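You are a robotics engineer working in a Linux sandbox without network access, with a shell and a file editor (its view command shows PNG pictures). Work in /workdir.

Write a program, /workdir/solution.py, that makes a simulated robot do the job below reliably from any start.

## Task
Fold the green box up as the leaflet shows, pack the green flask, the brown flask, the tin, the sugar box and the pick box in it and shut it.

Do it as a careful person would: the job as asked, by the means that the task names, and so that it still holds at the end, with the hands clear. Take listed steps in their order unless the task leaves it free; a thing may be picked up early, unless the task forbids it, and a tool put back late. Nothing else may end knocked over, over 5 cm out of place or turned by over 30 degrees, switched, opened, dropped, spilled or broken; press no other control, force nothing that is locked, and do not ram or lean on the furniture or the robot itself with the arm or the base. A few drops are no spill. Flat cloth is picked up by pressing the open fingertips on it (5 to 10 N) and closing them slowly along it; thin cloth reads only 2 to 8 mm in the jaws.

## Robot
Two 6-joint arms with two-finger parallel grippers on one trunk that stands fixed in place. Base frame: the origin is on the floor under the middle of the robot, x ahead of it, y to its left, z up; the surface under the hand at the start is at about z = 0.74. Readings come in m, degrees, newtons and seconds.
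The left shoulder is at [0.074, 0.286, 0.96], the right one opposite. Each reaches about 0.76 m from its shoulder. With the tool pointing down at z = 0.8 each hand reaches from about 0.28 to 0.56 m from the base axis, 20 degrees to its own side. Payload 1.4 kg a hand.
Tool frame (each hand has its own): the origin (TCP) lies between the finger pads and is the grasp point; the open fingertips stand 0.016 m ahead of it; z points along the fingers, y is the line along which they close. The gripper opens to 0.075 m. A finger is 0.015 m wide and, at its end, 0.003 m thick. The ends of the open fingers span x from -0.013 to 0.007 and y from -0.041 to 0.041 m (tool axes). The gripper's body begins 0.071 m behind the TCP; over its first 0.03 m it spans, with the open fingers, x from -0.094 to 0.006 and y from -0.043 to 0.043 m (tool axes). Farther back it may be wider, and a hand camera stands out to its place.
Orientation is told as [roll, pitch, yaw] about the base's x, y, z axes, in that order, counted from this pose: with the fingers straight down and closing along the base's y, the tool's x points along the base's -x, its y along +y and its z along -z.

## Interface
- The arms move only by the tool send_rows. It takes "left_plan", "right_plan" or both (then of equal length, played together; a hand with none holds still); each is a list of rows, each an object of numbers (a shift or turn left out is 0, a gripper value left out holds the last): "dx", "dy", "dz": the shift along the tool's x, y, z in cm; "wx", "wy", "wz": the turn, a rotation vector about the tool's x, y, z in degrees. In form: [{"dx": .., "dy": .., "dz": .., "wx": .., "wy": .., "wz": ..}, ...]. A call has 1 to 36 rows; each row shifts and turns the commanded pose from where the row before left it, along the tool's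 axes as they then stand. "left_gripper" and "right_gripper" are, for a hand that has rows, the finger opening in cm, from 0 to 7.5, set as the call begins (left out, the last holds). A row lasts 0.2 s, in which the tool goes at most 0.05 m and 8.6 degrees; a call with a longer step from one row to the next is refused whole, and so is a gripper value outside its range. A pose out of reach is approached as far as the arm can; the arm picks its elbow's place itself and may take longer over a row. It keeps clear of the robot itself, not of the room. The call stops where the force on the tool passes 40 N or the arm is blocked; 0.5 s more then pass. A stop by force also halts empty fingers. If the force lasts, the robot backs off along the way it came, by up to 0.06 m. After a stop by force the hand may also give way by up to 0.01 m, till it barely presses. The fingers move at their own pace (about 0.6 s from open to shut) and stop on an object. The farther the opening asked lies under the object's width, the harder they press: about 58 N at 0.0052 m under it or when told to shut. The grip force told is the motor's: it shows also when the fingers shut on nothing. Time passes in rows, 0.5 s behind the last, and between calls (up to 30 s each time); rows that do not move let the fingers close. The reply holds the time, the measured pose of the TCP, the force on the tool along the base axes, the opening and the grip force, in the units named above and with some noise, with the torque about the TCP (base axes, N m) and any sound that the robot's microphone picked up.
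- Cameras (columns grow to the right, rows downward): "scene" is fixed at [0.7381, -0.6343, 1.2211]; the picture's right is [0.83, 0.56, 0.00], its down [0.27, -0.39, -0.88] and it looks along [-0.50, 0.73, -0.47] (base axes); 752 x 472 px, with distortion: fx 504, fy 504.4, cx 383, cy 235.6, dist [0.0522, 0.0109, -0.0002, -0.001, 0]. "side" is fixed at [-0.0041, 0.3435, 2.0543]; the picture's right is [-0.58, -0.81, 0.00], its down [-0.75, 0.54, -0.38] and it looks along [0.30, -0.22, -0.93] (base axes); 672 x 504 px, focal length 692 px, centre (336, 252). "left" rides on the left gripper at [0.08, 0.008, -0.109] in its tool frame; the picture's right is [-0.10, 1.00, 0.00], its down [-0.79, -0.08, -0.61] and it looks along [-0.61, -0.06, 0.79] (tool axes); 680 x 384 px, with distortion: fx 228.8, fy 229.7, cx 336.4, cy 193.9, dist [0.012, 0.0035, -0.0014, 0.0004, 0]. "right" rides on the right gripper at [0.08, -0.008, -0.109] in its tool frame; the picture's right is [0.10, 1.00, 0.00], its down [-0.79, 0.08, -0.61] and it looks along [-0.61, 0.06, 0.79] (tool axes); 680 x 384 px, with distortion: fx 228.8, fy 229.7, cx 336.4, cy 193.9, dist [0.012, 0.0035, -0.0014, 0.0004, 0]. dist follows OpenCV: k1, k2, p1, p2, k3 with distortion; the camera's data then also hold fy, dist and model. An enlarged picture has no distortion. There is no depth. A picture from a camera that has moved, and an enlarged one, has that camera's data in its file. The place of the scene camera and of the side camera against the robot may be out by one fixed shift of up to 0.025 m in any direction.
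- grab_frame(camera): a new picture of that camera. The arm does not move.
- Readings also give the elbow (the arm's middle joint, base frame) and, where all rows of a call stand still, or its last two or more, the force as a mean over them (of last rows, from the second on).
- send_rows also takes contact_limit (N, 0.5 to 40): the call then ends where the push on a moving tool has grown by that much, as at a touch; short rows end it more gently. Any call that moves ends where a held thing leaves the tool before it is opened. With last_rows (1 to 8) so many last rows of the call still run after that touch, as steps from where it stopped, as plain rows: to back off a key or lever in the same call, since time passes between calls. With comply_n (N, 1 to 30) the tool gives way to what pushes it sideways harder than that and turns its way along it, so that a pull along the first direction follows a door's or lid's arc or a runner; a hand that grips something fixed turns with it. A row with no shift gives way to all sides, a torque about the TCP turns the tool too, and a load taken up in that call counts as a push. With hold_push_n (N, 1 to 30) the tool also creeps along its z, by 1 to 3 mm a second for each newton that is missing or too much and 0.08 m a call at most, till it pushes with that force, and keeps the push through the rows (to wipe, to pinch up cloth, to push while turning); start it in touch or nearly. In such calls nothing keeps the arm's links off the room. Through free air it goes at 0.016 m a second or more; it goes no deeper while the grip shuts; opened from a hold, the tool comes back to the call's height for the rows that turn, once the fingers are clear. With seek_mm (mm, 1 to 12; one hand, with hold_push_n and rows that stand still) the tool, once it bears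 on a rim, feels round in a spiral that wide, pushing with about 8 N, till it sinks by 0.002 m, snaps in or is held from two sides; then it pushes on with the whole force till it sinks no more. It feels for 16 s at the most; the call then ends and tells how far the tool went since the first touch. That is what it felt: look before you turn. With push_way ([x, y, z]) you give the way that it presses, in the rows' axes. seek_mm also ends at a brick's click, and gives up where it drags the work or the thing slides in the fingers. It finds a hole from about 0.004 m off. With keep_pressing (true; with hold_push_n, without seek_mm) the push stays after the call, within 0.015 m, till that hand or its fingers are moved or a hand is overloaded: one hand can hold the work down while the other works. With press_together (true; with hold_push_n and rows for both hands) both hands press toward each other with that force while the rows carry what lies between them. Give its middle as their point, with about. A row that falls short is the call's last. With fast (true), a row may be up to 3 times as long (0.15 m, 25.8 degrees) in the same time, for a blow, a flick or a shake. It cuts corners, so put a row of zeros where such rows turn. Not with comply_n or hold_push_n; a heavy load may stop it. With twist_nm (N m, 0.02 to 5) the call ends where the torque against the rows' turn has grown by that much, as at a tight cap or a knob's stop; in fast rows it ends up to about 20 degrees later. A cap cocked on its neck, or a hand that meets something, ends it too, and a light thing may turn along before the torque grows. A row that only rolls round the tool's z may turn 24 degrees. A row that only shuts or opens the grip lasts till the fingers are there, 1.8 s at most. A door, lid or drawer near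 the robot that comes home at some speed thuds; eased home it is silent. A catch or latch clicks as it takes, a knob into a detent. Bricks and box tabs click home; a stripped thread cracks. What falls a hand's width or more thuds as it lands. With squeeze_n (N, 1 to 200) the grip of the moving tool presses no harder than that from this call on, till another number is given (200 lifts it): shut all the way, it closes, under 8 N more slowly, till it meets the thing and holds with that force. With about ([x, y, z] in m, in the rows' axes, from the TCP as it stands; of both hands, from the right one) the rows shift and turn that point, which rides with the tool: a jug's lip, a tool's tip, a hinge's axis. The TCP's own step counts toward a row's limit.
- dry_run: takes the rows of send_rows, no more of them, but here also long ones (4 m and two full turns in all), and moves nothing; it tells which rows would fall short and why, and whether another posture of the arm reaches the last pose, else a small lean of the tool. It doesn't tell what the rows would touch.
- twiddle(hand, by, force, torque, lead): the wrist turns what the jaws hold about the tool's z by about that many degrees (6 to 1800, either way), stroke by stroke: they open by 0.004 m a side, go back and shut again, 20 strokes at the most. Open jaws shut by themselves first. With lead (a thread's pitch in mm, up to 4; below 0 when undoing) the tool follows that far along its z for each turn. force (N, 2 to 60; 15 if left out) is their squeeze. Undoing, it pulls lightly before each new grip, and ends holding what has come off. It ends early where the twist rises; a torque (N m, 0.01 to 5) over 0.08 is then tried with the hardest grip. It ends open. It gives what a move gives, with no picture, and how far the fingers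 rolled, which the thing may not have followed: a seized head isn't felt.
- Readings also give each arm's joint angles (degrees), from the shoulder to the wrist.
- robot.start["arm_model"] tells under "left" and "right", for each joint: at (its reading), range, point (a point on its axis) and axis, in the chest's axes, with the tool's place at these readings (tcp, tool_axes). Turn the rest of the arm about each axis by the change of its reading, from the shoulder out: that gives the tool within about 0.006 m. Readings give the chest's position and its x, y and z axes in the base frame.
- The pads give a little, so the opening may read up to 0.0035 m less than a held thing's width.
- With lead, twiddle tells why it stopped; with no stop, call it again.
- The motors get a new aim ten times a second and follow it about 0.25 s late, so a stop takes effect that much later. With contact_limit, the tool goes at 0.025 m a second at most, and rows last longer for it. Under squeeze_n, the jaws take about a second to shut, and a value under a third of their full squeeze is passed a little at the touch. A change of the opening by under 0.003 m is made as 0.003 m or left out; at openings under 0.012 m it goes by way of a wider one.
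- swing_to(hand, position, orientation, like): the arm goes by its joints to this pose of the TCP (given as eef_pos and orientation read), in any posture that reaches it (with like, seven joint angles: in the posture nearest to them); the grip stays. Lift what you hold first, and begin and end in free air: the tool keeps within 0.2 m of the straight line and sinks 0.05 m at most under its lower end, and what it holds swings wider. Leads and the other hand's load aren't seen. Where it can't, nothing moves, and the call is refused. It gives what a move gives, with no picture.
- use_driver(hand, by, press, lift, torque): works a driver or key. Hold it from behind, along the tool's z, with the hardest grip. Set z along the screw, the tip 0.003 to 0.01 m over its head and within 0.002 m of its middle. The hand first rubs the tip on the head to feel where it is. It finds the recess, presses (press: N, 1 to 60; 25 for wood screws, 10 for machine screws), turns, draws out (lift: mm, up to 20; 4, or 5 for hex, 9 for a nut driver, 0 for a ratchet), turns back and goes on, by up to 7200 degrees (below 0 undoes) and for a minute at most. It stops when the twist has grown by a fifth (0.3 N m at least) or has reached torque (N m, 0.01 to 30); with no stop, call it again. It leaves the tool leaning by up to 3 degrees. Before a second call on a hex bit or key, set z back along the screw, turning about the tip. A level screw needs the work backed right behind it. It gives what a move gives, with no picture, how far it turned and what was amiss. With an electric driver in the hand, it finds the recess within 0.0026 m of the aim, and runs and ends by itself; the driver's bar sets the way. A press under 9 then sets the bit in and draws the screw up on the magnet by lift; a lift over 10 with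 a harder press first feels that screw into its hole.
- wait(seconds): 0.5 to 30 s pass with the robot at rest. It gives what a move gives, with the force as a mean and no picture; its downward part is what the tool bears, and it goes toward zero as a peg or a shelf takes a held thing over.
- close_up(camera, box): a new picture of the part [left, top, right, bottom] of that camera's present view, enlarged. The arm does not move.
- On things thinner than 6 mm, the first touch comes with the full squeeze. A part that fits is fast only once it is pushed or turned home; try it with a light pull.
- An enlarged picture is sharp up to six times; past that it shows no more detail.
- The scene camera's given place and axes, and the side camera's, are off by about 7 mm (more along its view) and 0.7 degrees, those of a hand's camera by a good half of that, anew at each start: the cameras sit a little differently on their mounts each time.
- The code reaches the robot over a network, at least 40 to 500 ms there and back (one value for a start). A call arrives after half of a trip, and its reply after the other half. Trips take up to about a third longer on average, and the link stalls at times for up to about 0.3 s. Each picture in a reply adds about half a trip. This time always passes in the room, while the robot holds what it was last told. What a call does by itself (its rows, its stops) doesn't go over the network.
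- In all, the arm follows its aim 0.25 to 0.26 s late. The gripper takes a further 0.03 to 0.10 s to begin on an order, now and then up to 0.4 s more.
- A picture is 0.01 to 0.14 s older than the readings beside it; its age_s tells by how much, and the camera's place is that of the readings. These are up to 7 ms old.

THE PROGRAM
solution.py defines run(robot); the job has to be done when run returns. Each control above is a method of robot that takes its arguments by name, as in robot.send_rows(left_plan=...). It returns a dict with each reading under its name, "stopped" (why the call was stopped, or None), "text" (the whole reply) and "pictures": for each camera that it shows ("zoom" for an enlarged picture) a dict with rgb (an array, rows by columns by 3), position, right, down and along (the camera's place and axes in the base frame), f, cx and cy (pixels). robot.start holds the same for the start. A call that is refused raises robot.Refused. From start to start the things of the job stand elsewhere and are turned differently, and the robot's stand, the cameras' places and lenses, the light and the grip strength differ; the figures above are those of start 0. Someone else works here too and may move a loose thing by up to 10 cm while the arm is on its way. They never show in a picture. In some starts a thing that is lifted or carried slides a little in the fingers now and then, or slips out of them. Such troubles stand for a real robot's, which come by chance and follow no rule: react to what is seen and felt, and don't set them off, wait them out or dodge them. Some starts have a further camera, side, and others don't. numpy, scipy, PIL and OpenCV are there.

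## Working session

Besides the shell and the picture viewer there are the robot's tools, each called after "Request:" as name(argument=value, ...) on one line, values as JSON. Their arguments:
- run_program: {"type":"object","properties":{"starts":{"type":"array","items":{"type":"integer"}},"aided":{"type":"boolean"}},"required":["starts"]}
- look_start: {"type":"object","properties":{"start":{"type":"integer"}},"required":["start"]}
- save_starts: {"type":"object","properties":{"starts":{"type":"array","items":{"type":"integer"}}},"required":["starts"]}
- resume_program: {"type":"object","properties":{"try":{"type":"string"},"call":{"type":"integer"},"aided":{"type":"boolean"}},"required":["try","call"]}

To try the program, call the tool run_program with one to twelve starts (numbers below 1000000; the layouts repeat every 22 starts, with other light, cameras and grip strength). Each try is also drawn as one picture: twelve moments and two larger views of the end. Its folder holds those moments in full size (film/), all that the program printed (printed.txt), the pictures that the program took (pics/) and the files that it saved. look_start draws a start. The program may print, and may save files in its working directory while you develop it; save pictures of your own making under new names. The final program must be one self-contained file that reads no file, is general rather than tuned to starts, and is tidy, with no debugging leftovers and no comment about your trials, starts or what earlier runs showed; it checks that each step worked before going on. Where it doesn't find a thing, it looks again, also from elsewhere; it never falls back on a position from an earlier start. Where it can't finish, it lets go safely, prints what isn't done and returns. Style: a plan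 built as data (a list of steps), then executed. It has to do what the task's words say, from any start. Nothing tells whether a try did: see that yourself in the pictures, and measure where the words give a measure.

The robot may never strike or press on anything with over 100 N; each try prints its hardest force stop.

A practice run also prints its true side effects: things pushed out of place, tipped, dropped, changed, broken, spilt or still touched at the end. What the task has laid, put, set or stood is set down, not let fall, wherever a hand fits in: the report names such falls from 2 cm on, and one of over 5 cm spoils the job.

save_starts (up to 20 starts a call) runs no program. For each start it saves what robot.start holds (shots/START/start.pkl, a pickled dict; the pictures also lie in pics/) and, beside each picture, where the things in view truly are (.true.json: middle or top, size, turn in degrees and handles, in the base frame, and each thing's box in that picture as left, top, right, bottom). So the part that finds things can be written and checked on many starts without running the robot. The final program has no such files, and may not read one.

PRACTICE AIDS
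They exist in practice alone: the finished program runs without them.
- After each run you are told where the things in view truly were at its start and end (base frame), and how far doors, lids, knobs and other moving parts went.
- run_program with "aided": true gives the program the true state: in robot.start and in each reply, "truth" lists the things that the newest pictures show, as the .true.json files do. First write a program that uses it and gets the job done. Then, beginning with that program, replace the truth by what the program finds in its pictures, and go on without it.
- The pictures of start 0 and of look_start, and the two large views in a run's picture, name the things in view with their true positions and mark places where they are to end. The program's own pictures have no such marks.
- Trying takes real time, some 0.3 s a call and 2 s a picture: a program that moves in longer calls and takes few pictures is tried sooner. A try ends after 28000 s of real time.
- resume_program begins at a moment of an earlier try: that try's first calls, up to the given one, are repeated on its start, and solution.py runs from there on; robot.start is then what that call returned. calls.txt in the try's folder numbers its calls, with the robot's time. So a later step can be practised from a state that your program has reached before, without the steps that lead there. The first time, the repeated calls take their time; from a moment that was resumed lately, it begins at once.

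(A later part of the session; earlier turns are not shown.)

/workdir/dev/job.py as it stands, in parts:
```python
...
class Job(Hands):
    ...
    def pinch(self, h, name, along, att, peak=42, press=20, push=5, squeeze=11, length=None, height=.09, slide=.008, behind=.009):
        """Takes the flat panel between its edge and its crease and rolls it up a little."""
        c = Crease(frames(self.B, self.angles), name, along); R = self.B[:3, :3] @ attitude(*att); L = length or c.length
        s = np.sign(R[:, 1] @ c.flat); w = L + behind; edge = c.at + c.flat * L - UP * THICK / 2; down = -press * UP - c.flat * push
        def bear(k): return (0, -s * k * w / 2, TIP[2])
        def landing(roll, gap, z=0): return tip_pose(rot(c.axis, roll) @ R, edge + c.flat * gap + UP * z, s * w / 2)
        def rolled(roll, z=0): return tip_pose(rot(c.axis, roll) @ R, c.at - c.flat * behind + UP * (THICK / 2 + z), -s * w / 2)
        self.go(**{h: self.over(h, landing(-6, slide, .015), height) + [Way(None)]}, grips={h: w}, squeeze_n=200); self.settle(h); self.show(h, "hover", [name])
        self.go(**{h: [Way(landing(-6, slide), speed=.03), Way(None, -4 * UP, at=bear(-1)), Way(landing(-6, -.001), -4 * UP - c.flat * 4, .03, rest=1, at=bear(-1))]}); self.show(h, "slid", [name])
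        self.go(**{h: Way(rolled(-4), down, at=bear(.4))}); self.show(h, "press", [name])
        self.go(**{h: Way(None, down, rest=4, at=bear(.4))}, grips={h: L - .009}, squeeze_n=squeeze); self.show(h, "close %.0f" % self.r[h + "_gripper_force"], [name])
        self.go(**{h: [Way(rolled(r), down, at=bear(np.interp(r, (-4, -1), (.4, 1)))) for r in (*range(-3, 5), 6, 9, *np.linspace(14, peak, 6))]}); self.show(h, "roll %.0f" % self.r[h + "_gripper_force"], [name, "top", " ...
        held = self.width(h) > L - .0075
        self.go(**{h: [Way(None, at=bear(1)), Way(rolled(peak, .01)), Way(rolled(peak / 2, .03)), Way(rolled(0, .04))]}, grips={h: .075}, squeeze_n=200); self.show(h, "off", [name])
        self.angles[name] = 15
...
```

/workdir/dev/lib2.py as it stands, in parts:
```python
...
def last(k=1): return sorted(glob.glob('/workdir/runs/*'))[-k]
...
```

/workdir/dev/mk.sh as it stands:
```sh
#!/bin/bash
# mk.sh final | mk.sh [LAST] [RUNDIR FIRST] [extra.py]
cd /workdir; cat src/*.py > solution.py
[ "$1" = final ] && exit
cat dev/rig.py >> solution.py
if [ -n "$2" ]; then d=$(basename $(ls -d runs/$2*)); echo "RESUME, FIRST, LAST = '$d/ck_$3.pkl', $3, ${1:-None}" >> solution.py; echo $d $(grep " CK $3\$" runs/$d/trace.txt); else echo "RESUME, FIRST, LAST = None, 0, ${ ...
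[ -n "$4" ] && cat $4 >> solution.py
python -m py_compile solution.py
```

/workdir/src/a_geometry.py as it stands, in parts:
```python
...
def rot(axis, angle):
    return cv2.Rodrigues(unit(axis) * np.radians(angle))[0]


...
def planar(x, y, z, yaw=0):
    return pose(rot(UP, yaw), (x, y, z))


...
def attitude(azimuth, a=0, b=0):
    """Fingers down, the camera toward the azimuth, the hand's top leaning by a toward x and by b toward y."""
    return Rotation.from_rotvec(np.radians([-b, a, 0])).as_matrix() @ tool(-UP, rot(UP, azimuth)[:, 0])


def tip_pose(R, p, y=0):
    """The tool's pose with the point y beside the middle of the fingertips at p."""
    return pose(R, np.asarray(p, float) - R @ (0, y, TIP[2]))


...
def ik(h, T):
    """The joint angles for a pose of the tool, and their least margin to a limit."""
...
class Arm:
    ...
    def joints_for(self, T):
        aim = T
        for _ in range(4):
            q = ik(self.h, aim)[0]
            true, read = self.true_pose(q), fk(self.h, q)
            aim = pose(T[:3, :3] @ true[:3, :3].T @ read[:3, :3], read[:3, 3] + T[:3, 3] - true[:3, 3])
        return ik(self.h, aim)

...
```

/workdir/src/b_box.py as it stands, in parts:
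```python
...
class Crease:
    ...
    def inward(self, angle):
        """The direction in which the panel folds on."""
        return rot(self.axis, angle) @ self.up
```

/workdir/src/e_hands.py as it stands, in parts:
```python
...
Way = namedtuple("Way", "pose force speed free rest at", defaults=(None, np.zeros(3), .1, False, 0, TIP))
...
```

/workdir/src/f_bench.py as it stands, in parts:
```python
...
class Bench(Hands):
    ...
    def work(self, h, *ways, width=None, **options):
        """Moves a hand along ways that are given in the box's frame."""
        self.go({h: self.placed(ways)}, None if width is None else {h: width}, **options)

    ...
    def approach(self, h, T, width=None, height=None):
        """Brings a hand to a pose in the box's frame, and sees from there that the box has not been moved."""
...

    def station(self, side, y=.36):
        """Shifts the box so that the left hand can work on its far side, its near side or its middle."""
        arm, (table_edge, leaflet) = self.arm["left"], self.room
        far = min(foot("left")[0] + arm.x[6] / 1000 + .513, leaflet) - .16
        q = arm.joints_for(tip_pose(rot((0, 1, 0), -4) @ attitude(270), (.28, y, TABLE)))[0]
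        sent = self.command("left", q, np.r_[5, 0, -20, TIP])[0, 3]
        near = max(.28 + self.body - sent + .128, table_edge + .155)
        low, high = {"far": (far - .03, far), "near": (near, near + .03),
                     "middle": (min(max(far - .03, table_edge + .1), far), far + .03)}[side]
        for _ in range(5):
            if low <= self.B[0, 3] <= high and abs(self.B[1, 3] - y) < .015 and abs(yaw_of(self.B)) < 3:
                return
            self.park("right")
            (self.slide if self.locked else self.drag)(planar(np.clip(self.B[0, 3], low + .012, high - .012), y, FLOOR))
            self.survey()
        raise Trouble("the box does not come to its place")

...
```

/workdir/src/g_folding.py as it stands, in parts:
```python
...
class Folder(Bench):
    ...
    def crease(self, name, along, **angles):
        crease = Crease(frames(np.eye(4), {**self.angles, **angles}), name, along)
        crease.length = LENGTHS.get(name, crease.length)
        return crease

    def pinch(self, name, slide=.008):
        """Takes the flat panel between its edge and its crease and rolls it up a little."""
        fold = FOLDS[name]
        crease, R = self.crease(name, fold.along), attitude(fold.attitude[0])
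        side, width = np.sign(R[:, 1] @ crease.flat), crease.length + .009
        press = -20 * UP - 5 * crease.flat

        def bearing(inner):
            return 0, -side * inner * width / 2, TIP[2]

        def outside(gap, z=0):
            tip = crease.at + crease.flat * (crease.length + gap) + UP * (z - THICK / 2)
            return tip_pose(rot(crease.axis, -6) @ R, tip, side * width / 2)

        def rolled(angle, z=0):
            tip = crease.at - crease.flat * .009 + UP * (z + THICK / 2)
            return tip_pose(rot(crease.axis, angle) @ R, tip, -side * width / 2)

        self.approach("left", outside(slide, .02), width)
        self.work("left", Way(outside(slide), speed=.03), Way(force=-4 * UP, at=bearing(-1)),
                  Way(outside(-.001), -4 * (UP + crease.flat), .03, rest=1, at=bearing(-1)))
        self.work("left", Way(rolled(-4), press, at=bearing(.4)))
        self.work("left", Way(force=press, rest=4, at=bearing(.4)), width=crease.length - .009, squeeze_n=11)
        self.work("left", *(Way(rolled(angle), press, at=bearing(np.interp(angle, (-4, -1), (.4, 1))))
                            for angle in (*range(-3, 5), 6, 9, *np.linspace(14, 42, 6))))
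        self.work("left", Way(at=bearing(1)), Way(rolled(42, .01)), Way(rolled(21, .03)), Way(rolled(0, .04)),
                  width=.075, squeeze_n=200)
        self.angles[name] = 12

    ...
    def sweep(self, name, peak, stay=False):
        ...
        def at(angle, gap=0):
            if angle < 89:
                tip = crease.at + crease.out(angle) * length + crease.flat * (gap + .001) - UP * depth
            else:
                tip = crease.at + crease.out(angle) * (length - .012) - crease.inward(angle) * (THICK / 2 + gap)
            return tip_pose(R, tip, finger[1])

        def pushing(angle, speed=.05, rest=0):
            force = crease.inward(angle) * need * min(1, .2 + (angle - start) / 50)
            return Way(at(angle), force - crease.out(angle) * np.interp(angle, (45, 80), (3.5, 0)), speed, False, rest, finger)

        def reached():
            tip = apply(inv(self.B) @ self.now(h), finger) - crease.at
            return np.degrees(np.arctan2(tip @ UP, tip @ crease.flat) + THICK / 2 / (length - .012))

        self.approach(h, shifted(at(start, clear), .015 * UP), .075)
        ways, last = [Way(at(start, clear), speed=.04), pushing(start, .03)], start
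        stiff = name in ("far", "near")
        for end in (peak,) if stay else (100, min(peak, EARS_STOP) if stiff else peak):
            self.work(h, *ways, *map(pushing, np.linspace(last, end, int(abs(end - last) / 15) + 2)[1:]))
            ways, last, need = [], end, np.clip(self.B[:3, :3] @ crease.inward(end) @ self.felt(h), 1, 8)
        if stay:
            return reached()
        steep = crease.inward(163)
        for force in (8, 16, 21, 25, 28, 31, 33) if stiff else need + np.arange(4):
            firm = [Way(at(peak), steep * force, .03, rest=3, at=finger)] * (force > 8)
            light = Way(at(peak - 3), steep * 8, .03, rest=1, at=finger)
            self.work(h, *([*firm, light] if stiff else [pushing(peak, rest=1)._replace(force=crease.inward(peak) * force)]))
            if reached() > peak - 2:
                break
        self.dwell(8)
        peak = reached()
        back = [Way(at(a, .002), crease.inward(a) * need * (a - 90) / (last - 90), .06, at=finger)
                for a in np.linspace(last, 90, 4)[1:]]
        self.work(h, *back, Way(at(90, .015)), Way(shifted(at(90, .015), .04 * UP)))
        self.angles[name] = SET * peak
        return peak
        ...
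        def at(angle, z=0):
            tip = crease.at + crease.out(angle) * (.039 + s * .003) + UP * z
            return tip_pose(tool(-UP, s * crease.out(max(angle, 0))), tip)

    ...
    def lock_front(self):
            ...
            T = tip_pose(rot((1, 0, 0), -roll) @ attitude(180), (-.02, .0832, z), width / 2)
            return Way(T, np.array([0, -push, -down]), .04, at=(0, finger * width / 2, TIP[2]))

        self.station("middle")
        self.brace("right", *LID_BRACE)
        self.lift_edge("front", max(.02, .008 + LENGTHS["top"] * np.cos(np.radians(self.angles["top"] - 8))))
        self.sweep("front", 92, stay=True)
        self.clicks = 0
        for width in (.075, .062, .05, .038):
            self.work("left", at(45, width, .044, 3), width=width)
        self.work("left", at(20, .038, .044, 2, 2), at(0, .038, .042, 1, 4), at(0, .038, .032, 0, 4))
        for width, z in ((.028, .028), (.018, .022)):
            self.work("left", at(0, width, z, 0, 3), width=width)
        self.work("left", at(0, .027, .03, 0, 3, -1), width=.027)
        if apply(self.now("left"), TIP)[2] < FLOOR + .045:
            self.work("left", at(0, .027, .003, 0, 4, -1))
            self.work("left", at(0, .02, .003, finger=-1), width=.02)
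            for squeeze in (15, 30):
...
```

```bash
cd /workdir && python - <<'EOF'
s=open('src/g_folding.py').read()
a=s.index("        steep = crease.inward(163)"); b=s.index("            if reached() > peak - 2:")
s=s[:a]+'''        way = crease.inward(163 if stiff else peak)
        for force in (8, 16, 21, 25, 28, 31, 33) if stiff else need + np.arange(4):
            self.work(h, Way(at(peak), way * force, .03, rest=3, at=finger),
                      Way(at(peak - 3 * stiff), way * min(force, 8), .03, rest=1, at=finger))
'''+s[b:]
s=s.replace('''        def pushing(angle, speed=.05, rest=0):''','''        def pushing(angle, speed=.05):''').replace("speed, False, rest, finger)","speed, at=finger)")
s=s.replace('''        self.approach("left", outside(slide, .02), width)
''','''        self.approach("left", outside(slide, .02), width)
        peak = next((a for a in range(42, 28, -2) if self.arm["left"].joints_for(self.B @ rolled(a, .01))[1] > 0), 28)
''').replace("np.linspace(14, 42, 6)","np.linspace(14, peak, 6)").replace("Way(rolled(42, .01)), Way(rolled(21, .03))","Way(rolled(peak, .01)), Way(rolled(peak / 2, .03))")
open('src/g_folding.py','w').write(s)
s=open('src/f_bench.py').read()
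s=s.replace("table_edge + .155","table_edge + .16")
open('src/f_bench.py','w').write(s)
EOF
dev/mk.sh && python dev/mock.py 0 7 10 19 1
```

```text
0 calls 258 | rows | 2763 | lowx 0.255 | (5, 'left', 'J4', 'shut_lid', 'approach') | cpu 11
7 calls 292 | rows | 3080 | lowx 0.237 | (-3, 'left', 'J4', 'carry_out', 'lock_front') | cpu 14
10 calls 258 | rows | 2767 | lowx 0.236 | (4, 'left', 'J6', 'pinch', 'approach') | cpu 11
19 calls 297 | rows | 3110 | lowx 0.271 | (-3, 'left', 'J4', 'carry_out', 'lock_front') | cpu 13
1 calls 281 | rows | 2949 | lowx 0.255 | (0, 'left', 'J4', 'carry_out', 'lock_front') | cpu 12
```

```bash
cd /workdir && cat > dev/t5.py <<'EOF'
exec(open('/workdir/dev/lib2.py').read())
for roll in (45,40):
  for y in (.3,.33,.36):
    print(roll,y,[ [round(ik('left',planar(x,y,.7414)@tip_pose(rot((1,0,0),-roll)@attitude(180),(-.02,.0832,.044),w/2))[0][3]) for w in (.075,.038)] for x in (.38,.40,.42,.44)])
EOF
python dev/t5.py; dev/mk.sh 9
```

```text
45 0.3 [[69, 69], [71, 72], [74, 74], [76, 77]]
45 0.33 [[75, 75], [77, 77], [79, 80], [83, 84]]
45 0.36 [[80, 81], [83, 84], [86, 87], [90, 92]]
40 0.3 [[64, 64], [66, 67], [68, 69], [71, 72]]
40 0.33 [[69, 70], [71, 72], [74, 75], [77, 78]]
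40 0.36 [[74, 75], [77, 78], [79, 81], [83, 84]]
```

```bash
cd /workdir && python - <<'EOF'
s=open('src/g_folding.py').read()
s=s.replace('''        peak = next((a for a in range(42, 28, -2) if self.arm["left"].joints_for(self.B @ rolled(a, .01))[1] > 0), 28)
''','''        peak = self.greatest(lambda angle: rolled(angle, .01), range(42, 27, -2))
''')
s=s.replace('''    def pinch(self, name, slide=.008):''','''    def greatest(self, at, angles):
        """The first of the angles at which the left hand reaches the pose, else the last."""
        return next((a for a in angles if self.arm["left"].joints_for(self.B @ at(a))[1] > 1), angles[-1])

    def pinch(self, name, slide=.008):''')
s=s.replace('''        for width in (.075, .062, .05, .038):
            self.work("left", at(45, width, .044, 3), width=width)''','''        roll = self.greatest(lambda angle: at(angle, .038, .044).pose, range(45, 34, -2))
        for width in (.075, .062, .05, .038):
            self.work("left", at(roll, width, .044, 3), width=width)''')
open('src/g_folding.py','w').write(s)
s=open('src/f_bench.py').read()
s=s.replace("def station(self, side, y=.36)","def station(self, side, y=.35)").replace("far), far + .03)","far - .01), far + .02)")
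open('src/f_bench.py','w').write(s)
EOF
dev/mk.sh && python dev/mock.py 7 10 && dev/mk.sh 9
```

```text
7 calls 292 | rows | 3070 | lowx 0.237 | (2, 'left', 'J4', 'lift_edge', 'pinch') | cpu 12
10 calls 258 | rows | 2762 | lowx 0.236 | (3, 'left', 'J6', 'lift_edge', 'pinch') | cpu 11
```

Request:
run_program(starts=[0,7], aided=true)

```text
start 0: the program ran to its end; ended at 1146 s after 477 calls; force stops 1, the hardest at 40 N; side effects: none; picture: runs/059_start0/film.png
truly, at the start (base frame, m): green box middle [0.371, 0.251, 0.741], turned -179.0 degrees; green flask middle [0.387, -0.256, 0.758], turned -86.0 degrees; green box inside top [0.371, 0.249, 0.743], turned -179.0 degrees; brown flask middle [0.311, -0.262, 0.758], turned -86.0 degrees; tin middle [0.519, -0.201, 0.757], turned -86.0 degrees; sugar box middle [0.526, -0.291, 0.758], turned -86.0 degrees; pick box middle [0.456, -0.251, 0.757], turned -86.0 degrees; green box right lid wing middle [0.251, 0.035, 0.741], turned to 0.0 degrees (shut 90.0, open 0.0); green box lid middle [0.373, 0.04, 0.741], turned to 0.0 degrees (shut 90.0, open 0.0); green box right back ear middle [0.239, 0.142, 0.741], turned to 0.0 degrees (shut 90.0, open 0.0); green box back wall middle [0.372, 0.143, 0.741], turned to -0.0 degrees (shut 90.0, open 0.0); green box lid flap middle [0.374, -0.059, 0.741], turned to 0.0 degrees (shut 90.0, open 0.0); kit goods board middle [0.418, -0.254, 0.744], turned -86.0 degrees; green box right side middle [0.238, 0.25, 0.741], turned to 0.0 degrees (shut 90.0, open 0.0); green box left lid wing middle [0.496, 0.038, 0.741], turned to 0.0 degrees (shut 90.0, open 0.0); green box left back ear middle [0.505, 0.145, 0.741], turned to 0.0 degrees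 (shut 90.0, open 0.0)
truly, at the end (base frame, m): green box middle [0.417, 0.348, 0.741], turned 173.0 degrees; green flask middle [0.387, -0.256, 0.758], turned -86.0 degrees; green box inside top [0.417, 0.346, 0.743], turned 173.0 degrees; brown flask middle [0.311, -0.262, 0.758], turned -86.0 degrees; tin middle [0.519, -0.201, 0.757], turned -86.0 degrees; sugar box middle [0.526, -0.291, 0.758], turned -86.0 degrees; pick box middle [0.456, -0.251, 0.757], turned -86.0 degrees; green box inner wall middle [0.434, 0.497, 0.791], turned to 1.1 degrees (shut 90.0, open 0.0); green box left front ear middle [0.506, 0.419, 0.771], turned to 85.5 degrees (shut 90.0, open 0.0); green box right front ear middle [0.347, 0.437, 0.771], turned to 85.6 degrees (shut 90.0, open 0.0); green box wall top middle [0.432, 0.478, 0.769], turned to 21.8 degrees (shut 90.0, open 0.0); green box front wall middle [0.429, 0.453, 0.754], turned to 27.6 degrees (shut 90.0, open 0.0); green box left side middle [0.526, 0.336, 0.768], turned to 83.5 degrees (shut 90.0, open 0.0); green box right side middle [0.309, 0.361, 0.768], turned to 84.7 degrees (shut 90.0, open 0.0); green box left back ear middle [0.488, 0.258, 0.771], turned to 83.2 degrees (shut 90.0, open 0.0); green box right back ear middle [0.329, 0.276, 0.771], turned to 83.6 degrees (shut 90.0, open 0.0)
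truly, parts that move: green box right lid wing turns from 90 (shut) to 0 (open) degrees: 0 at the start, 0 to 7.7 on the way, 0.3 at the end; green box lid turns from 90 (shut) to 0 (open) degrees: 0 at the start, -2.7 to 8 on the way, -1.9 at the end; green box right back ear turns from 90 (shut) to 0 (open) degrees: 0 at the start, -18.4 to 145.7 on the way, 83.6 at the end; green box back wall turns from 90 (shut) to 0 (open) degrees: -0 at the start, -0.1 to 15.4 on the way, 15.4 at the end; green box lid flap turns from 90 (shut) to 0 (open) degrees: 0 at the start, 0 to 0.4 on the way, 0.4 at the end; green box right side turns from 90 (shut) to 0 (open) degrees: 0 at the start, 0 to 143.7 on the way, 84.7 at the end; green box left lid wing turns from 90 (shut) to 0 (open) degrees: 0 at the start, 0 to 0.7 on the way, 0.7 at the end; green box left back ear turns from 90 (shut) to 0 (open) degrees: 0 at the start, -21.7 to 146 on the way, 83.2 at the end
Trying to crease the top of the front wall: the top panel slips from the fingers
Trying to crease the top of the front wall: the top panel slips from the fingers
Trying to crease the top of the front wall: the box does not come to its place
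Trying to roll the front wall in and lock it: stopped in row 15 (left hand): the arm was blocked; the commanded pose is now the measured one
Trying to roll the front wall in and lock it: stopped in row 5 (left hand): the force on the tool passed its limit at 40 N (the readings are from after the stop); the commanded pose is now the measured one
Trying to roll the front wall in and lock it: the box does not come to its place
Trying to roll the front wall in and lock it: the box is not to be seen
GAVE UP at 8
far=85 near=85 FFE=86 NFE=86 NBE=85 FBE=84 top=75 front=28 inner=1 calls 477 sim 1146 real 1320

start 7: the program ran to its end; ended at 1330 s after 482 calls; force stops 1, the hardest at 74 N; side effects: none; picture: runs/059_start7/film.png
truly, at the start (base frame, m): green box middle [0.499, 0.258, 0.741], turned -170.0 degrees; green flask middle [0.511, -0.27, 0.758], turned -115.0 degrees; green box inside top [0.499, 0.256, 0.743], turned -170.0 degrees; brown flask middle [0.442, -0.238, 0.758], turned -115.0 degrees; tin middle [0.653, -0.288, 0.757], turned -115.0 degrees; sugar box middle [0.614, -0.37, 0.758], turned -115.0 degrees; pick box middle [0.573, -0.3, 0.757], turned -115.0 degrees; green box right back ear middle [0.386, 0.129, 0.741], turned to 0.0 degrees (shut 90.0, open 0.0); green box right lid wing middle [0.414, 0.026, 0.741], turned to 0.0 degrees (shut 90.0, open 0.0); green box right side middle [0.367, 0.235, 0.741], turned to 0.0 degrees (shut 90.0, open 0.0); green box lid middle [0.535, 0.05, 0.741], turned to 0.0 degrees (shut 90.0, open 0.0); green box back wall middle [0.517, 0.151, 0.741], turned to -0.0 degrees (shut 90.0, open 0.0); green box right front ear middle [0.349, 0.341, 0.741], turned to -0.0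 degrees (shut 90.0, open 0.0); green box lid flap middle [0.551, -0.047, 0.741], turned to 0.0 degrees (shut 90.0, open 0.0); green box front wall middle [0.48, 0.365, 0.741], turned to -0.0 degrees (shut 90.0, open 0.0); kit goods board middle [0.539, -0.284, 0.744], turned -115.0 degrees
truly, at the end (base frame, m): green box middle [0.413, 0.356, 0.741], turned 177.0 degrees; green flask middle [0.511, -0.27, 0.758], turned -115.0 degrees; green box inside top [0.413, 0.354, 0.743], turned 177.0 degrees; brown flask middle [0.442, -0.238, 0.758], turned -115.0 degrees; tin middle [0.653, -0.288, 0.757], turned -115.0 degrees; sugar box middle [0.614, -0.37, 0.758], turned -115.0 degrees; pick box middle [0.573, -0.3, 0.757], turned -115.0 degrees; green box right back ear middle [0.329, 0.279, 0.771], turned to 84.4 degrees (shut 90.0, open 0.0); green box right side middle [0.304, 0.361, 0.768], turned to 84.2 degrees (shut 90.0, open 0.0); green box right front ear middle [0.337, 0.44, 0.771], turned to 86.1 degrees (shut 90.0, open 0.0); green box back wall middle [0.407, 0.249, 0.749], turned to 17.3 degrees (shut 90.0, open 0.0); green box left back ear middle [0.488, 0.271, 0.77], turned to 84.3 degrees (shut 90.0, open 0.0); green box left side middle [0.521, 0.35, 0.768], turned to 85.4 degrees (shut 90.0, open 0.0); green box lid middle [0.402, 0.15, 0.778], turned to -1.6 degrees (shut 90.0, open 0.0); green box right lid wing middle [0.28, 0.153, 0.779], turned to 1.2 degrees (shut 90.0, open 0.0); green box left front ear middle [0.496, 0.433, 0.77], turned to 84.0 degrees (shut 90.0, open 0.0)
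truly, parts that move: green box right back ear turns from 90 (shut) to 0 (open) degrees: 0 at the start, -21.4 to 147.3 on the way, 84.4 at the end; green box right lid wing turns from 90 (shut) to 0 (open) degrees: 0 at the start, 0 to 1.2 on the way, 1.2 at the end; green box right side turns from 90 (shut) to 0 (open) degrees: 0 at the start, 0 to 145 on the way, 84.2 at the end; green box lid turns from 90 (shut) to 0 (open) degrees: 0 at the start, -1.8 to 5.2 on the way, -1.6 at the end; green box back wall turns from 90 (shut) to 0 (open) degrees: -0 at the start, -0.4 to 17.3 on the way, 17.3 at the end; green box right front ear turns from 90 (shut) to 0 (open) degrees: -0 at the start, -21.2 to 148 on the way, 86.1 at the end; green box lid flap turns from 90 (shut) to 0 (open) degrees: 0 at the start, 0 to 1.1 on the way, 1.1 at the end; green box front wall turns from 90 (shut) to 0 (open) degrees: -0 at the start, -0 to 45.9 on the way, 18.5 at the end
Trying to find the blank and calibrate the arms: the box does not come to its place
Trying to roll the front wall in and lock it: the box is not to be seen
Backing off: stopped in row 1 (right hand): the force on the tool passed its limit at 74 N (the readings are from after the stop); the commanded pose is now the measured one
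Trying to roll the front wall in and lock it: the box does not come to its place
Trying to roll the front wall in and lock it: the box does not come to its place
Trying to roll the front wall in and lock it: the box does not come to its place
GAVE UP at 8
far=86 near=86 FFE=86 NFE=86 NBE=86 FBE=84 top=74 front=18 inner=0 calls 482 sim 1329 real 1362
```

```bash
cd /workdir && sed -n 1,125p runs/059_start0/trace.txt | cut -c1-150
```

```text
0 run STEP 0 find the blank and calibrate the arms
2 learn L -69 -28 211 e 1 2 1 F -14 -20 -65 w0    
3 learn LEARN left 0.3mm 5.1deg
4 learn L -61 51 120 e -1 1 -0 F -26 -12 33 w0    
5 learn LEARN left 5.5mm 1.1deg
6 learn L 4 -50 101 e 4 0 1 F -16 37 81 w0    
7 learn LEARN left 2.5mm 0.5deg
8 survey L -69 -31 212 e 1 -1 2 F 11 -17 -84 w0    
9 survey LOOK n198 s0.97 c1.00 k1 B 366 252 0   
10 park R -39 -552 210 e 0 -0 1 F -2 9 13 w75    
11 approach L -4 1 23 e -4 1 1 F -8 -3 126 w75    
12 approach LOOK n49 s0.96 c1.00 k1 B 362 256 1   
13 approach L -1 -0 21 e -1 -0 -0 F -1 -0 -3 w75    
14 drag L -2 1 -4 e -2 1 -5 F -2 1 22 w75    
15 drag L 42 102 34 e 5 9 3 F 6 -11 -41 w75    
16 survey L -69 -25 211 e 1 5 1 F 8 7 -104 w0    
17 survey LOOK n204 s0.99 c1.00 k1 B 399 353 -0   
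18 learn L -70 -27 210 e -0 3 -0 F 1 -3 8 w0    
19 learn LEARN left 1.1mm 0.4deg
20 learn L -61 50 119 e -1 0 -1 F -25 -17 61 w0    
21 learn LEARN left 5.8mm 0.9deg
22 learn L 98 -20 100 e -2 0 -0 F -30 20 51 w0    
23 learn LEARN left 6.4mm 0.4deg
24 learn L -101 -51 100 e -1 -1 0 F 19 -24 -102 w0    
25 learn LEARN left 5.4mm 0.2deg
26 learn L -2 -101 99 e -2 -1 -1 F 19 100 -218 w0    
27 learn LEARN left 2.5mm 0.4deg
28 learn L 102 -199 101 e 2 1 1 F 65 -56 -192 w0    
29 learn LEARN left 5.3mm 1.0deg
30 learn L 2 29 202 e 2 -1 2 F 29 -26 -34 w0    
31 learn LEARN left 2.4mm 0.4deg
32 park L -101 114 199 e -1 1 0 F 8 2 45 w0    
33 learn R -81 -295 142 e -1 5 2 F 10 -55 36 w0    
34 learn LEARN right 23.2mm 3.4deg
35 learn R -29 -248 101 e 1 2 1 F -38 -38 16 w0    
36 learn LEARN right 5.7mm 0.6deg
37 learn R -1 -201 102 e -1 -1 2 F -19 15 -125 w0    
38 learn LEARN right 2.7mm 0.5deg
39 learn R -3 -145 103 e -3 5 3 F 112 109 -204 w0    
40 learn LEARN right 6.0mm 0.6deg
41 park R -65 -658 208 e -1 -1 -0 F 32 16 -61 w0    
42 survey L -69 -30 212 e 1 0 2 F -2 19 -25 w0    
43 survey LOOK n201 s0.98 c1.00 k1 B 399 354 -1   
43 run ARMS [ 0.7 -1.4  0.5  1.3  1.   5.2  2.2  7.6 -0.5] [ -0.2  -1.1  -0.3  -0.4   1.2   2.5 -13.6   6.6   0.1] [0.206 0.581]
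43 mark CK 1
43 run STEP 1 fold the far side up
44 brace R -36 -188 12 e -6 2 -1 F 91 -19 -264 w0 box 0 -0 -0   
45 brace R -41 -192 -1 e -11 -2 -3 F 2 -0 -1 w0 box 0 -0 -0   
46 approach L 134 -20 22 e -3 0 0 F -24 -11 -36 w62 box 0 -0 -0   
47 approach LOOK n84 s0.92 c1.00 k1 B 400 357 -0 box -1 -4 -0  
48 approach L 136 -21 21 e -0 -1 -1 F 1 -1 -5 w62 box -1 -4 -0   
49 pinch L 159 -20 -1 e 1 0 0 F -2 3 25 w62 box -1 -4 -0   
50 pinch L 112 -20 -3 e -4 0 -3 F -3 1 -0 w62 box -1 -4 -0   
51 pinch L 113 -20 -3 e -3 0 -4 F -5 -0 -19 w55 box -1 -4 -0   
52 pinch L 93 -20 -7 e -5 0 -8 F 169 -10 -191 w48 box -2 -4 -0 far=45  
53 pinch L 139 -18 42 e 11 2 1 F 44 -10 -89 w75 box -3 -4 -0 far=17  
54 survey L -0 30 211 e -0 0 1 F -16 15 -45 w0 box -3 -4 -0   
55 survey LOOK n131 s0.99 c1.00 k2 far:16~4.5/17 B 397 354 -0 box -0 -1 -0  
56 approach L 126 -22 16 e -4 -2 -0 F -45 5 26 w75 box -0 -1 -0   
57 approach LOOK n64 s0.96 c1.00 k1 B 396 357 0 box 1 -4 -1  
58 approach L 129 -22 16 e -1 -2 -0 F -0 -1 -1 w75 box 1 -4 -1   
59 sweep L 105 -20 41 e 4 -0 -0 F -2 6 33 w75 box 1 -4 -1 far=92  
60 sweep L 82 -20 31 e 5 -0 3 F -7 3 20 w75 box 1 -4 -1 far=128  
61 sweep L 77 -20 27 e 3 -0 1 F -2 1 -0 w75 box 1 -4 -1 FBE=-3 far=137 FFE=-3  
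62 sweep L 76 -20 25 e 2 -0 0 F -3 1 -5 w75 box 1 -4 -1 FBE=-7 far=139 FFE=-7  
63 sweep L 75 -21 25 e 1 -1 -0 F -3 1 -4 w75 box 1 -4 -1 FBE=-12 far=141 FFE=-12  
64 sweep L 75 -20 24 e 1 -0 -1 F -3 1 -6 w75 box 1 -4 -1 FBE=-17 FFE=-16  
65 sweep L 74 -20 23 e -0 -0 -2 F -3 1 -4 w75 box 1 -4 -1 FBE=-22 far=144 FFE=-22  
66 sweep L 74 -20 24 e 0 -0 -2 F -3 1 -5 w75 box 1 -4 -1 FBE=-18 FFE=-18  
67 sweep L 89 -20 85 e 3 0 4 F 7 -2 -38 w75 box 1 -4 -1 FBE=-8 far=85 FFE=-7  
68 survey L -1 31 211 e -1 1 1 F -16 16 -45 w0 box 1 -4 -1   
69 survey LOOK n116 s0.91 c1.00 k2 far:85~1.2/85 B 396 355 -0 box 0 -1 -0  
69 mark CK 2
69 run STEP 2 fold the near side up
70 park R -27 -611 195 e 37 44 -14 F 16 22 -21 w0 box 0 -1 -0   
71 park R -65 -656 210 e -2 -1 1 F 2 3 -3 w0 box 0 -1 -0   
72 approach L -4 0 21 e -4 0 -0 F -7 14 107 w75 box 0 -1 -0   
73 approach LOOK n44 s0.96 c1.00 k1 B 397 359 -0 box 0 -5 -1  
74 approach L -3 1 20 e -3 1 -1 F -0 -1 -3 w75 box 0 -5 -1   
75 settle L 0 1 22 e 0 1 0 F 0 0 -2 w75 box 0 -5 -1   
76 drag L 1 -0 1 e 1 -0 -1 F 0 -0 14 w75 box 0 -5 -1   
77 drag L -8 -11 32 e 4 -3 1 F 2 2 -38 w75 box -15 -14 -1   
78 survey L -69 -30 211 e 1 0 1 F 8 5 -110 w0 box -3 -6 -1   
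79 survey LOOK n184 s0.94 c1.00 k1 B 382 345 -0 box -0 0 -0  
80 brace R -4 -188 13 e -4 2 -1 F -65 -228 354 w0 box -0 0 -0   
81 brace R -5 -191 -0 e -5 -1 -1 F 0 -0 -1 w0 box -0 0 -0   
82 approach L -138 -21 22 e -1 -1 0 F -67 31 195 w62 box -0 0 -0   
83 approach LOOK n69 s0.99 c1.00 k1 B 382 346 0 box 0 -1 -1  
84 approach L -136 -21 21 e 0 -1 -1 F -0 0 1 w62 box 0 -1 -1   
85 pinch L -165 -21 -0 e -7 -1 1 F -3 8 47 w63 box 0 -1 -1   
86 pinch L -123 -20 1 e -7 0 1 F 4 -1 0 w62 box 0 -1 -1   
87 pinch L -119 -19 1 e -3 1 1 F 6 -1 -24 w53 box 0 -1 -1   
88 pinch L -100 -18 -2 e -2 2 -3 F -15 1 38 w49 box 0 -1 -1 near=46  
89 pinch L -135 -21 42 e -6 -1 0 F -7 -12 -55 w75 box 0 -1 -1 near=18  
90 survey L -53 34 182 e -53 4 -28 F -2 10 -105 w0 box 0 -1 -1   
91 survey L 2 29 211 e 2 -1 1 F -1 9 -28 w0 box 0 -1 -1   
92 survey LOOK n116 s0.91 c1.00 k2 near:16~4.9/18 B 381 344 -0 box 1 1 -0  
93 approach L -122 -16 104 e 8 4 88 F -31 29 90 w75 box 1 1 -0   
94 approach L -133 -23 17 e -3 -3 1 F -22 27 136 w75 box 1 1 -0   
95 approach LOOK n50 s0.93 c1.00 k1 B 381 342 -0 box 0 3 -1  
96 approach L -130 -21 17 e -0 -1 1 F -1 2 4 w75 box 0 3 -1   
97 sweep L -103 -21 42 e -2 -1 1 F 0 3 -11 w75 box 2 3 -1 near=92  
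98 sweep L -77 -21 28 e -0 -1 -0 F 1 3 14 w75 box 2 3 -1 near=135  
99 sweep L -75 -21 27 e -1 -1 2 F 4 -0 -7 w75 box 2 3 -1 NBE=-6 near=139 NFE=-6  
100 sweep L -74 -21 26 e -0 -1 0 F 2 0 -7 w75 box 2 3 -1 NBE=-12 near=142 NFE=-12  
101 sweep L -73 -21 25 e 1 -1 -1 F 2 0 -7 w75 box 2 3 -1 NBE=-18 near=144 NFE=-18  
102 sweep L -73 -21 25 e 1 -1 -0 F 2 0 -7 w75 box 2 3 -1   
103 sweep L -80 -20 82 e 5 -0 1 F 14 -13 -69 w75 box 2 3 -1 NBE=-6 near=85 NFE=-6  
104 survey L 0 28 210 e 0 -2 -0 F -5 31 -101 w0 box 2 3 -1   
105 survey LOOK n100 s0.87 c0.99 k2 near:85~1.6/85 B 383 344 -1 box 0 1 0  
105 mark CK 3
105 run STEP 3 turn the far front ear in
106 park R -44 -647 210 e -1 -2 1 F 12 35 -125 w0 box 0 1 0   
107 approach L -4 -2 21 e -4 -2 -1 F -6 15 117 w75 box 0 1 0   
108 approach LOOK n44 s0.96 c1.00 k1 B 384 348 -1 box -0 -3 -0  
109 approach L -2 -3 21 e -2 -3 -0 F -0 -0 -5 w75 box -0 -3 -0   
110 settle L 3 -0 22 e 3 -0 0 F -0 -0 -2 w75 box -0 -3 -0   
111 settle L -0 1 19 e -0 1 -2 F 1 -1 7 w75 box -0 -3 -0   
112 drag L -1 -0 1 e -1 -0 -0 F -2 -0 10 w75 box -0 -3 -0   
113 drag L 17 2 32 e 4 0 0 F 2 1 -55 w75 box 20 -1 -1   
114 survey L -67 -32 212 e 3 -2 2 F 9 5 -99 w0 box 8 -3 -2   
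115 survey LOOK n260 s0.75 c0.91 k1 B 402 347 -1 box 2 0 -1  
116 brace R -24 -260 13 e -4 0 -1 F 5 -139 276 w0 box 2 0 -1   
117 brace R -25 -261 0 e -5 -1 -1 F 0 -1 0 w0 box 2 0 -1   
118 approach L 103 119 66 e -4 -1 0 F -28 -25 75 w35 box 2 0 -1   
```

```bash
cd /workdir && sed -n '126,$p' runs/059_start0/trace.txt | grep -v -E "settle|approach [LR] |survey L |brace R|park |mark" | sed -E 's/ F (-?[0-9]+ ){3}/ /' | cut -c1-130 | awk 'NR<=14 || NR>40' | head -120
```

```text
119 approach LOOK n136 s0.77 c0.87 k1 B 405 348 -0 box -2 -2 -1  
122 turn_ear L 105 120 35 e -2 -0 -1 w35 box -2 -2 -1   
123 turn_ear L 107 120 35 e 0 0 -1 w4 box -2 -2 -1 far=87 FFE=1  
124 turn_ear L 84 42 35 e -1 -0 -1 w4 box -2 -2 -1 FFE=148  
125 turn_ear L 84 41 35 e -1 -1 -1 w4 box -2 -2 -1   
126 turn_ear L 64 79 36 e -0 -2 -0 w4 box -2 -2 -1 FFE=87  
127 turn_ear L 73 82 81 e 9 1 5 w16 box -2 -2 -1   
129 survey LOOK n120 s0.80 c0.97 k2 FFE:83~0.7/86 far:85~0.9/85 B 403 343 -1 box 0 4 -1  
129 run STEP 4 turn the near front ear in
132 approach LOOK n89 s0.88 c0.88 k1 B 404 349 -1 box 0 -2 -1  
134 turn_ear L -107 113 36 e -0 -1 0 w35 box 0 -2 -1   
135 turn_ear L -108 113 35 e -2 -2 -1 w4 box 0 -2 -1 near=88 NFE=0  
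136 turn_ear L -88 46 36 e 0 -1 -0 w4 box 0 -2 -1 near=85 NFE=147  
137 turn_ear L -88 45 35 e 0 -2 -1 w4 box 0 -2 -1   
171 pinch L -28 114 -3 e -3 -12 -5 w50 box 1 -1 -1 top=2 FFE=96  
172 pinch L -22 164 39 e 3 5 -2 w75 box 1 -1 -1 FFE=87  
174 survey LOOK n255 s0.78 c0.92 k2 top:1~2.4/2 B 405 346 -1 box 1 1 -0  
176 approach LOOK n102 s0.77 c0.99 k1 B 406 347 -1 box -1 -0 -0  
178 pinch L -25 192 0 e 0 1 2 w66 box -1 -0 -0   
179 pinch L -25 146 -1 e 0 0 -1 w66 box -1 -0 -0   
180 pinch L -25 146 -1 e 0 0 -1 w63 box -1 -0 -0   
181 pinch L -29 117 -5 e -4 -9 -6 w46 box 0 -0 -0 FFE=92  
182 pinch L -22 163 42 e 3 4 0 w75 box 3 -1 -1 FFE=87  
184 survey LOOK n270 s0.83 c0.92 k2 top:2~2.4/3 B 409 345 -2 box 1 1 -1  
186 approach LOOK n101 s0.76 c0.99 k1 B 410 347 -2 box 0 -1 -1  
188 pinch L -23 191 0 e 2 -1 2 w66 box 0 -1 -1   
189 pinch L -24 145 -1 e 1 -1 -1 w66 box 0 -1 -1   
190 pinch L -23 145 -1 e 2 -1 -1 w64 box 0 -1 -1   
191 pinch L -27 116 -4 e -2 -10 -6 w48 box 1 -1 -1 FFE=95  
192 pinch L -23 163 40 e 2 4 -1 w75 box 4 -1 -2 FFE=87  
194 survey LOOK n269 s0.83 c0.92 k2 top:3~2.5/3 B 413 344 -3 box 1 2 -1  
195 back_off L -74 -30 210 e -1 -1 0 w20 box 1 2 -1   
197 back_off R -26 -254 56 e -5 5 5 w20 box 1 -0 -1   
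200 survey LOOK n248 s0.72 c0.92 k2 top:3~2.5/3 B 413 343 -3 box 1 0 -1  
204 approach LOOK n103 s0.78 c0.99 k1 B 414 345 -3 box -1 -2 -1  
207 pinch L -24 191 0 e 1 -0 2 w66 box -1 -2 -1   
208 pinch L -24 146 -1 e 1 -0 -1 w66 box -1 -2 -1   
209 pinch L -24 145 -1 e 1 -1 -1 w63 box -1 -2 -1   
210 pinch L -27 115 -4 e -2 -11 -6 w48 box 1 -2 -1 FFE=94  
211 pinch L -21 165 41 e 4 6 -1 w75 box 2 -2 -1 FFE=87  
213 survey LOOK n260 s0.80 c0.92 k2 top:3~2.5/3 B 416 342 -3 box 1 2 -0  
215 approach LOOK n98 s0.76 c0.99 k1 B 416 345 -3 box 0 -1 -0  
218 pinch L -22 194 -0 e 3 2 1 w66 box 0 -1 -0   
219 pinch L -23 147 -2 e 2 2 -2 w66 box 0 -1 -0   
220 pinch L -23 146 -1 e 2 0 -1 w61 box 0 -1 -0   
221 pinch L -26 116 -4 e -1 -10 -6 w47 box 1 -1 -0 FFE=94  
222 pinch L -22 163 40 e 3 4 -2 w75 box 5 -2 -1 FFE=87  
224 survey LOOK n255 s0.80 c0.91 k2 top:3~2.4/4 B 420 341 -4 box 1 1 -0  
226 approach LOOK n102 s0.76 c1.00 k1 B 422 343 -4 box -0 -1 -0  
229 pinch L -23 192 0 e 2 1 1 w67 box -0 -1 -0   
230 pinch L -24 146 -2 e 1 -0 -2 w66 box -0 -1 -0   
231 pinch L -23 145 -1 e 2 -0 -1 w63 box -0 -1 -0   
232 pinch L -27 113 -5 e -2 -13 -6 w46 box 1 -1 -0 top=4 FFE=98  
233 pinch L -22 161 40 e 3 2 -2 w75 box 3 -2 -1 FFE=87  
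235 survey LOOK n239 s0.74 c0.91 k2 top:3~2.4/4 B 423 340 -5 box 1 1 -0  
236 back_off L -71 -31 209 e 0 -3 -1 w20 box 1 1 -0   
238 back_off R -25 -253 56 e -4 6 4 w20 box 1 0 -0   
241 survey LOOK n250 s0.72 c0.92 k2 top:3~2.4/4 B 424 340 -5 box 1 0 -1  
243 approach LOOK n47 s0.85 c0.99 k1 B 424 341 -4 box 0 -0 -1  
246 drag L -0 -2 0 e -0 -2 -1 w75 box 0 -0 -1   
247 drag L 2 10 33 e 4 1 1 w75 box -2 12 -0   
249 survey LOOK n248 s0.71 c0.92 k1 B 422 352 -4 box 2 1 -1  
251 approach LOOK n48 s0.86 c0.99 k1 B 423 353 -3 box 1 -1 -1  
255 drag L 0 -2 0 e 0 -2 -1 w75 box 1 -1 -1   
256 drag L 5 -6 32 e 5 -3 1 w75 box 0 -7 -0   
258 survey LOOK n248 s0.71 c0.92 k1 B 422 345 -4 box 1 1 -0  
260 approach LOOK n47 s0.85 c0.99 k1 B 423 346 -3 box 0 0 -1  
263 drag L 0 -1 0 e 0 -1 -1 w75 box 0 0 -1   
264 drag L 3 6 33 e 4 2 2 w75 box -1 6 -1   
266 survey LOOK n246 s0.70 c0.92 k1 B 421 351 -3 box 1 1 -1  
268 approach LOOK n49 s0.88 c0.99 k1 B 422 352 -2 box 0 0 -1  
270 drag L -0 -1 0 e -0 -1 -1 w75 box 0 0 -1   
271 drag L 5 -1 34 e 6 1 2 w75 box 0 -1 -1   
273 survey LOOK n241 s0.69 c0.96 k5 B 427 353 -4 box -5 -1 0  
275 approach LOOK n47 s0.85 c0.99 k1 B 421 355 -3 box 1 -3 -1  
277 drag L -0 -1 0 e -0 -1 -1 w75 box 1 -3 -1   
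278 drag L 8 -8 33 e 5 -3 2 w75 box 3 -10 0   
280 survey LOOK n263 s0.75 c0.92 k1 B 423 344 -3 box 1 0 0  
281 back_off L -70 -28 212 e -2 -1 2 w20 box 1 0 0   
283 back_off R -68 -653 210 e -6 -5 1 w40 box 1 0 0   
285 survey LOOK n266 s0.77 c0.92 k2 top:3~2.5/4 B 423 344 -3 box 1 1 0  
289 approach LOOK n100 s0.75 c0.99 k1 B 424 345 -3 box -0 -1 -0  
291 pinch L -23 189 0 e 2 -2 2 w67 box -0 -1 -0   
292 pinch L -24 144 -1 e 1 -2 -1 w67 box -0 -1 -0   
293 pinch L -24 144 -1 e 1 -1 -1 w65 box -0 -1 -0   
294 pinch L -23 128 -3 e 2 2 -5 w54 box -0 -1 -0 top=33 inner=15 FFE=75  
295 pinch L -22 163 41 e 3 4 -1 w75 box -0 -1 -0 top=10 inner=-1  
297 survey LOOK n209 s0.76 c0.92 k2 top:10~2.8/10 B 424 344 -3 box 0 1 0  
299 approach LOOK n87 s0.71 c0.99 k1 B 425 346 -3 box -1 -1 0  
301 sweep L -23 129 48 e 2 0 3 w75 box -1 -1 0 front=4 top=82 inner=13  
302 sweep L -23 103 35 e 2 -2 1 w75 box -1 -1 0 top=122 inner=11 FFE=80  
303 sweep L -23 102 34 e 2 -3 -1 w75 box -1 -1 0 top=125  
304 sweep L -24 102 34 e 1 -4 -1 w75 box -1 -1 0 top=128 inner=9 FFE=82  
305 sweep L -18 114 88 e 7 0 3 w75 box -1 -1 0 front=1 top=75 inner=2  
307 survey LOOK n222 s0.69 c0.96 k10 top:75~1.5/75 B 429 345 -4 box -5 -1 1  
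307 run STEP 8 roll the front wall in and lock it
310 approach LOOK n38 s0.79 c0.99 k1 B 426 347 -3 box -2 -2 0  
313 drag L 0 -2 0 e 0 -2 -1 w75 box -2 -2 0   
314 drag L 2 6 33 e 5 3 1 w75 box -6 3 0   
316 survey LOOK n248 s0.71 c0.97 k1 B 424 352 -3 box -4 -2 0  
320 approach LOOK n68 s0.82 c0.90 k1 B 421 351 -2 box -1 -0 -1  
323 pinch L -16 136 0 e 4 -2 2 w66 box -1 -0 -1 top=78  
324 pinch L -16 91 -1 e 4 -2 -1 w66 box -1 -0 -1 top=82  
325 pinch L -16 90 -1 e 4 -2 -1 w64 box -1 -0 -1 top=87  
326 pinch L -14 75 -3 e 6 3 -5 w50 box -1 -0 -1 front=46 top=90  
327 pinch L -18 110 42 e 2 4 0 w75 box -1 -0 -1 front=20 top=75  
329 survey BADLOOK n88 s0.45 c0.92 k10 front:129~14.0/62 B 421 351 -2 box -29 -27 5 t55  t55 
331 back_off L 45 20 218 e -11 3 -2 w36 box 37 -42 -16 t5 NW=0 lid=-3 NBE=84 back=12 top=23  
333 back_off R -43 -271 62 e 3 -1 -5 w20 box 37 -42 -16   
336 survey LOOK n266 s0.89 c0.96 k2 front:28~3.4/28 inner:-58~7.0/1 B 451 312 -17 box 6 -3 -1  
338 approach BADLOOK n40 s0.42 c0.97 k1 B 451 312 -17 box 6 -3 -1  
341 survey LOOK n228 s0.71 c0.94 k1 B 451 308 -17 box 5 0 -0  
347 drag L -31 -4 -1 e -31 -4 -2 w74 box 2 1 1 back=14  
348 drag L -51 18 4 e -12 -13 -28 F - w75 box -20 24 3   stopped in row 5 (left hand): the force on the tool passed its limit at 4
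349 back_off L -48 17 49 e 3 -1 -5 w75 box -20 24 3   
351 back_off R 61 -616 209 e 0 -0 0 w40 box -20 24 3   
353 survey LOOK n224 s0.66 c0.92 k10 front:115~1.4/28 inner:-27~5.0/1 B 437 335 -14 box 2 3 -0  
355 approach BADLOOK n9 s0.10 c0.98 k1 B 437 335 -14 box 2 3 -0  
358 survey LOOK n181 s0.65 c0.92 k5 B 440 338 -15 box -0 -1 0  
364 drag L 0 -4 -0 e 0 -4 -2 w75 box -0 -1 0   
```

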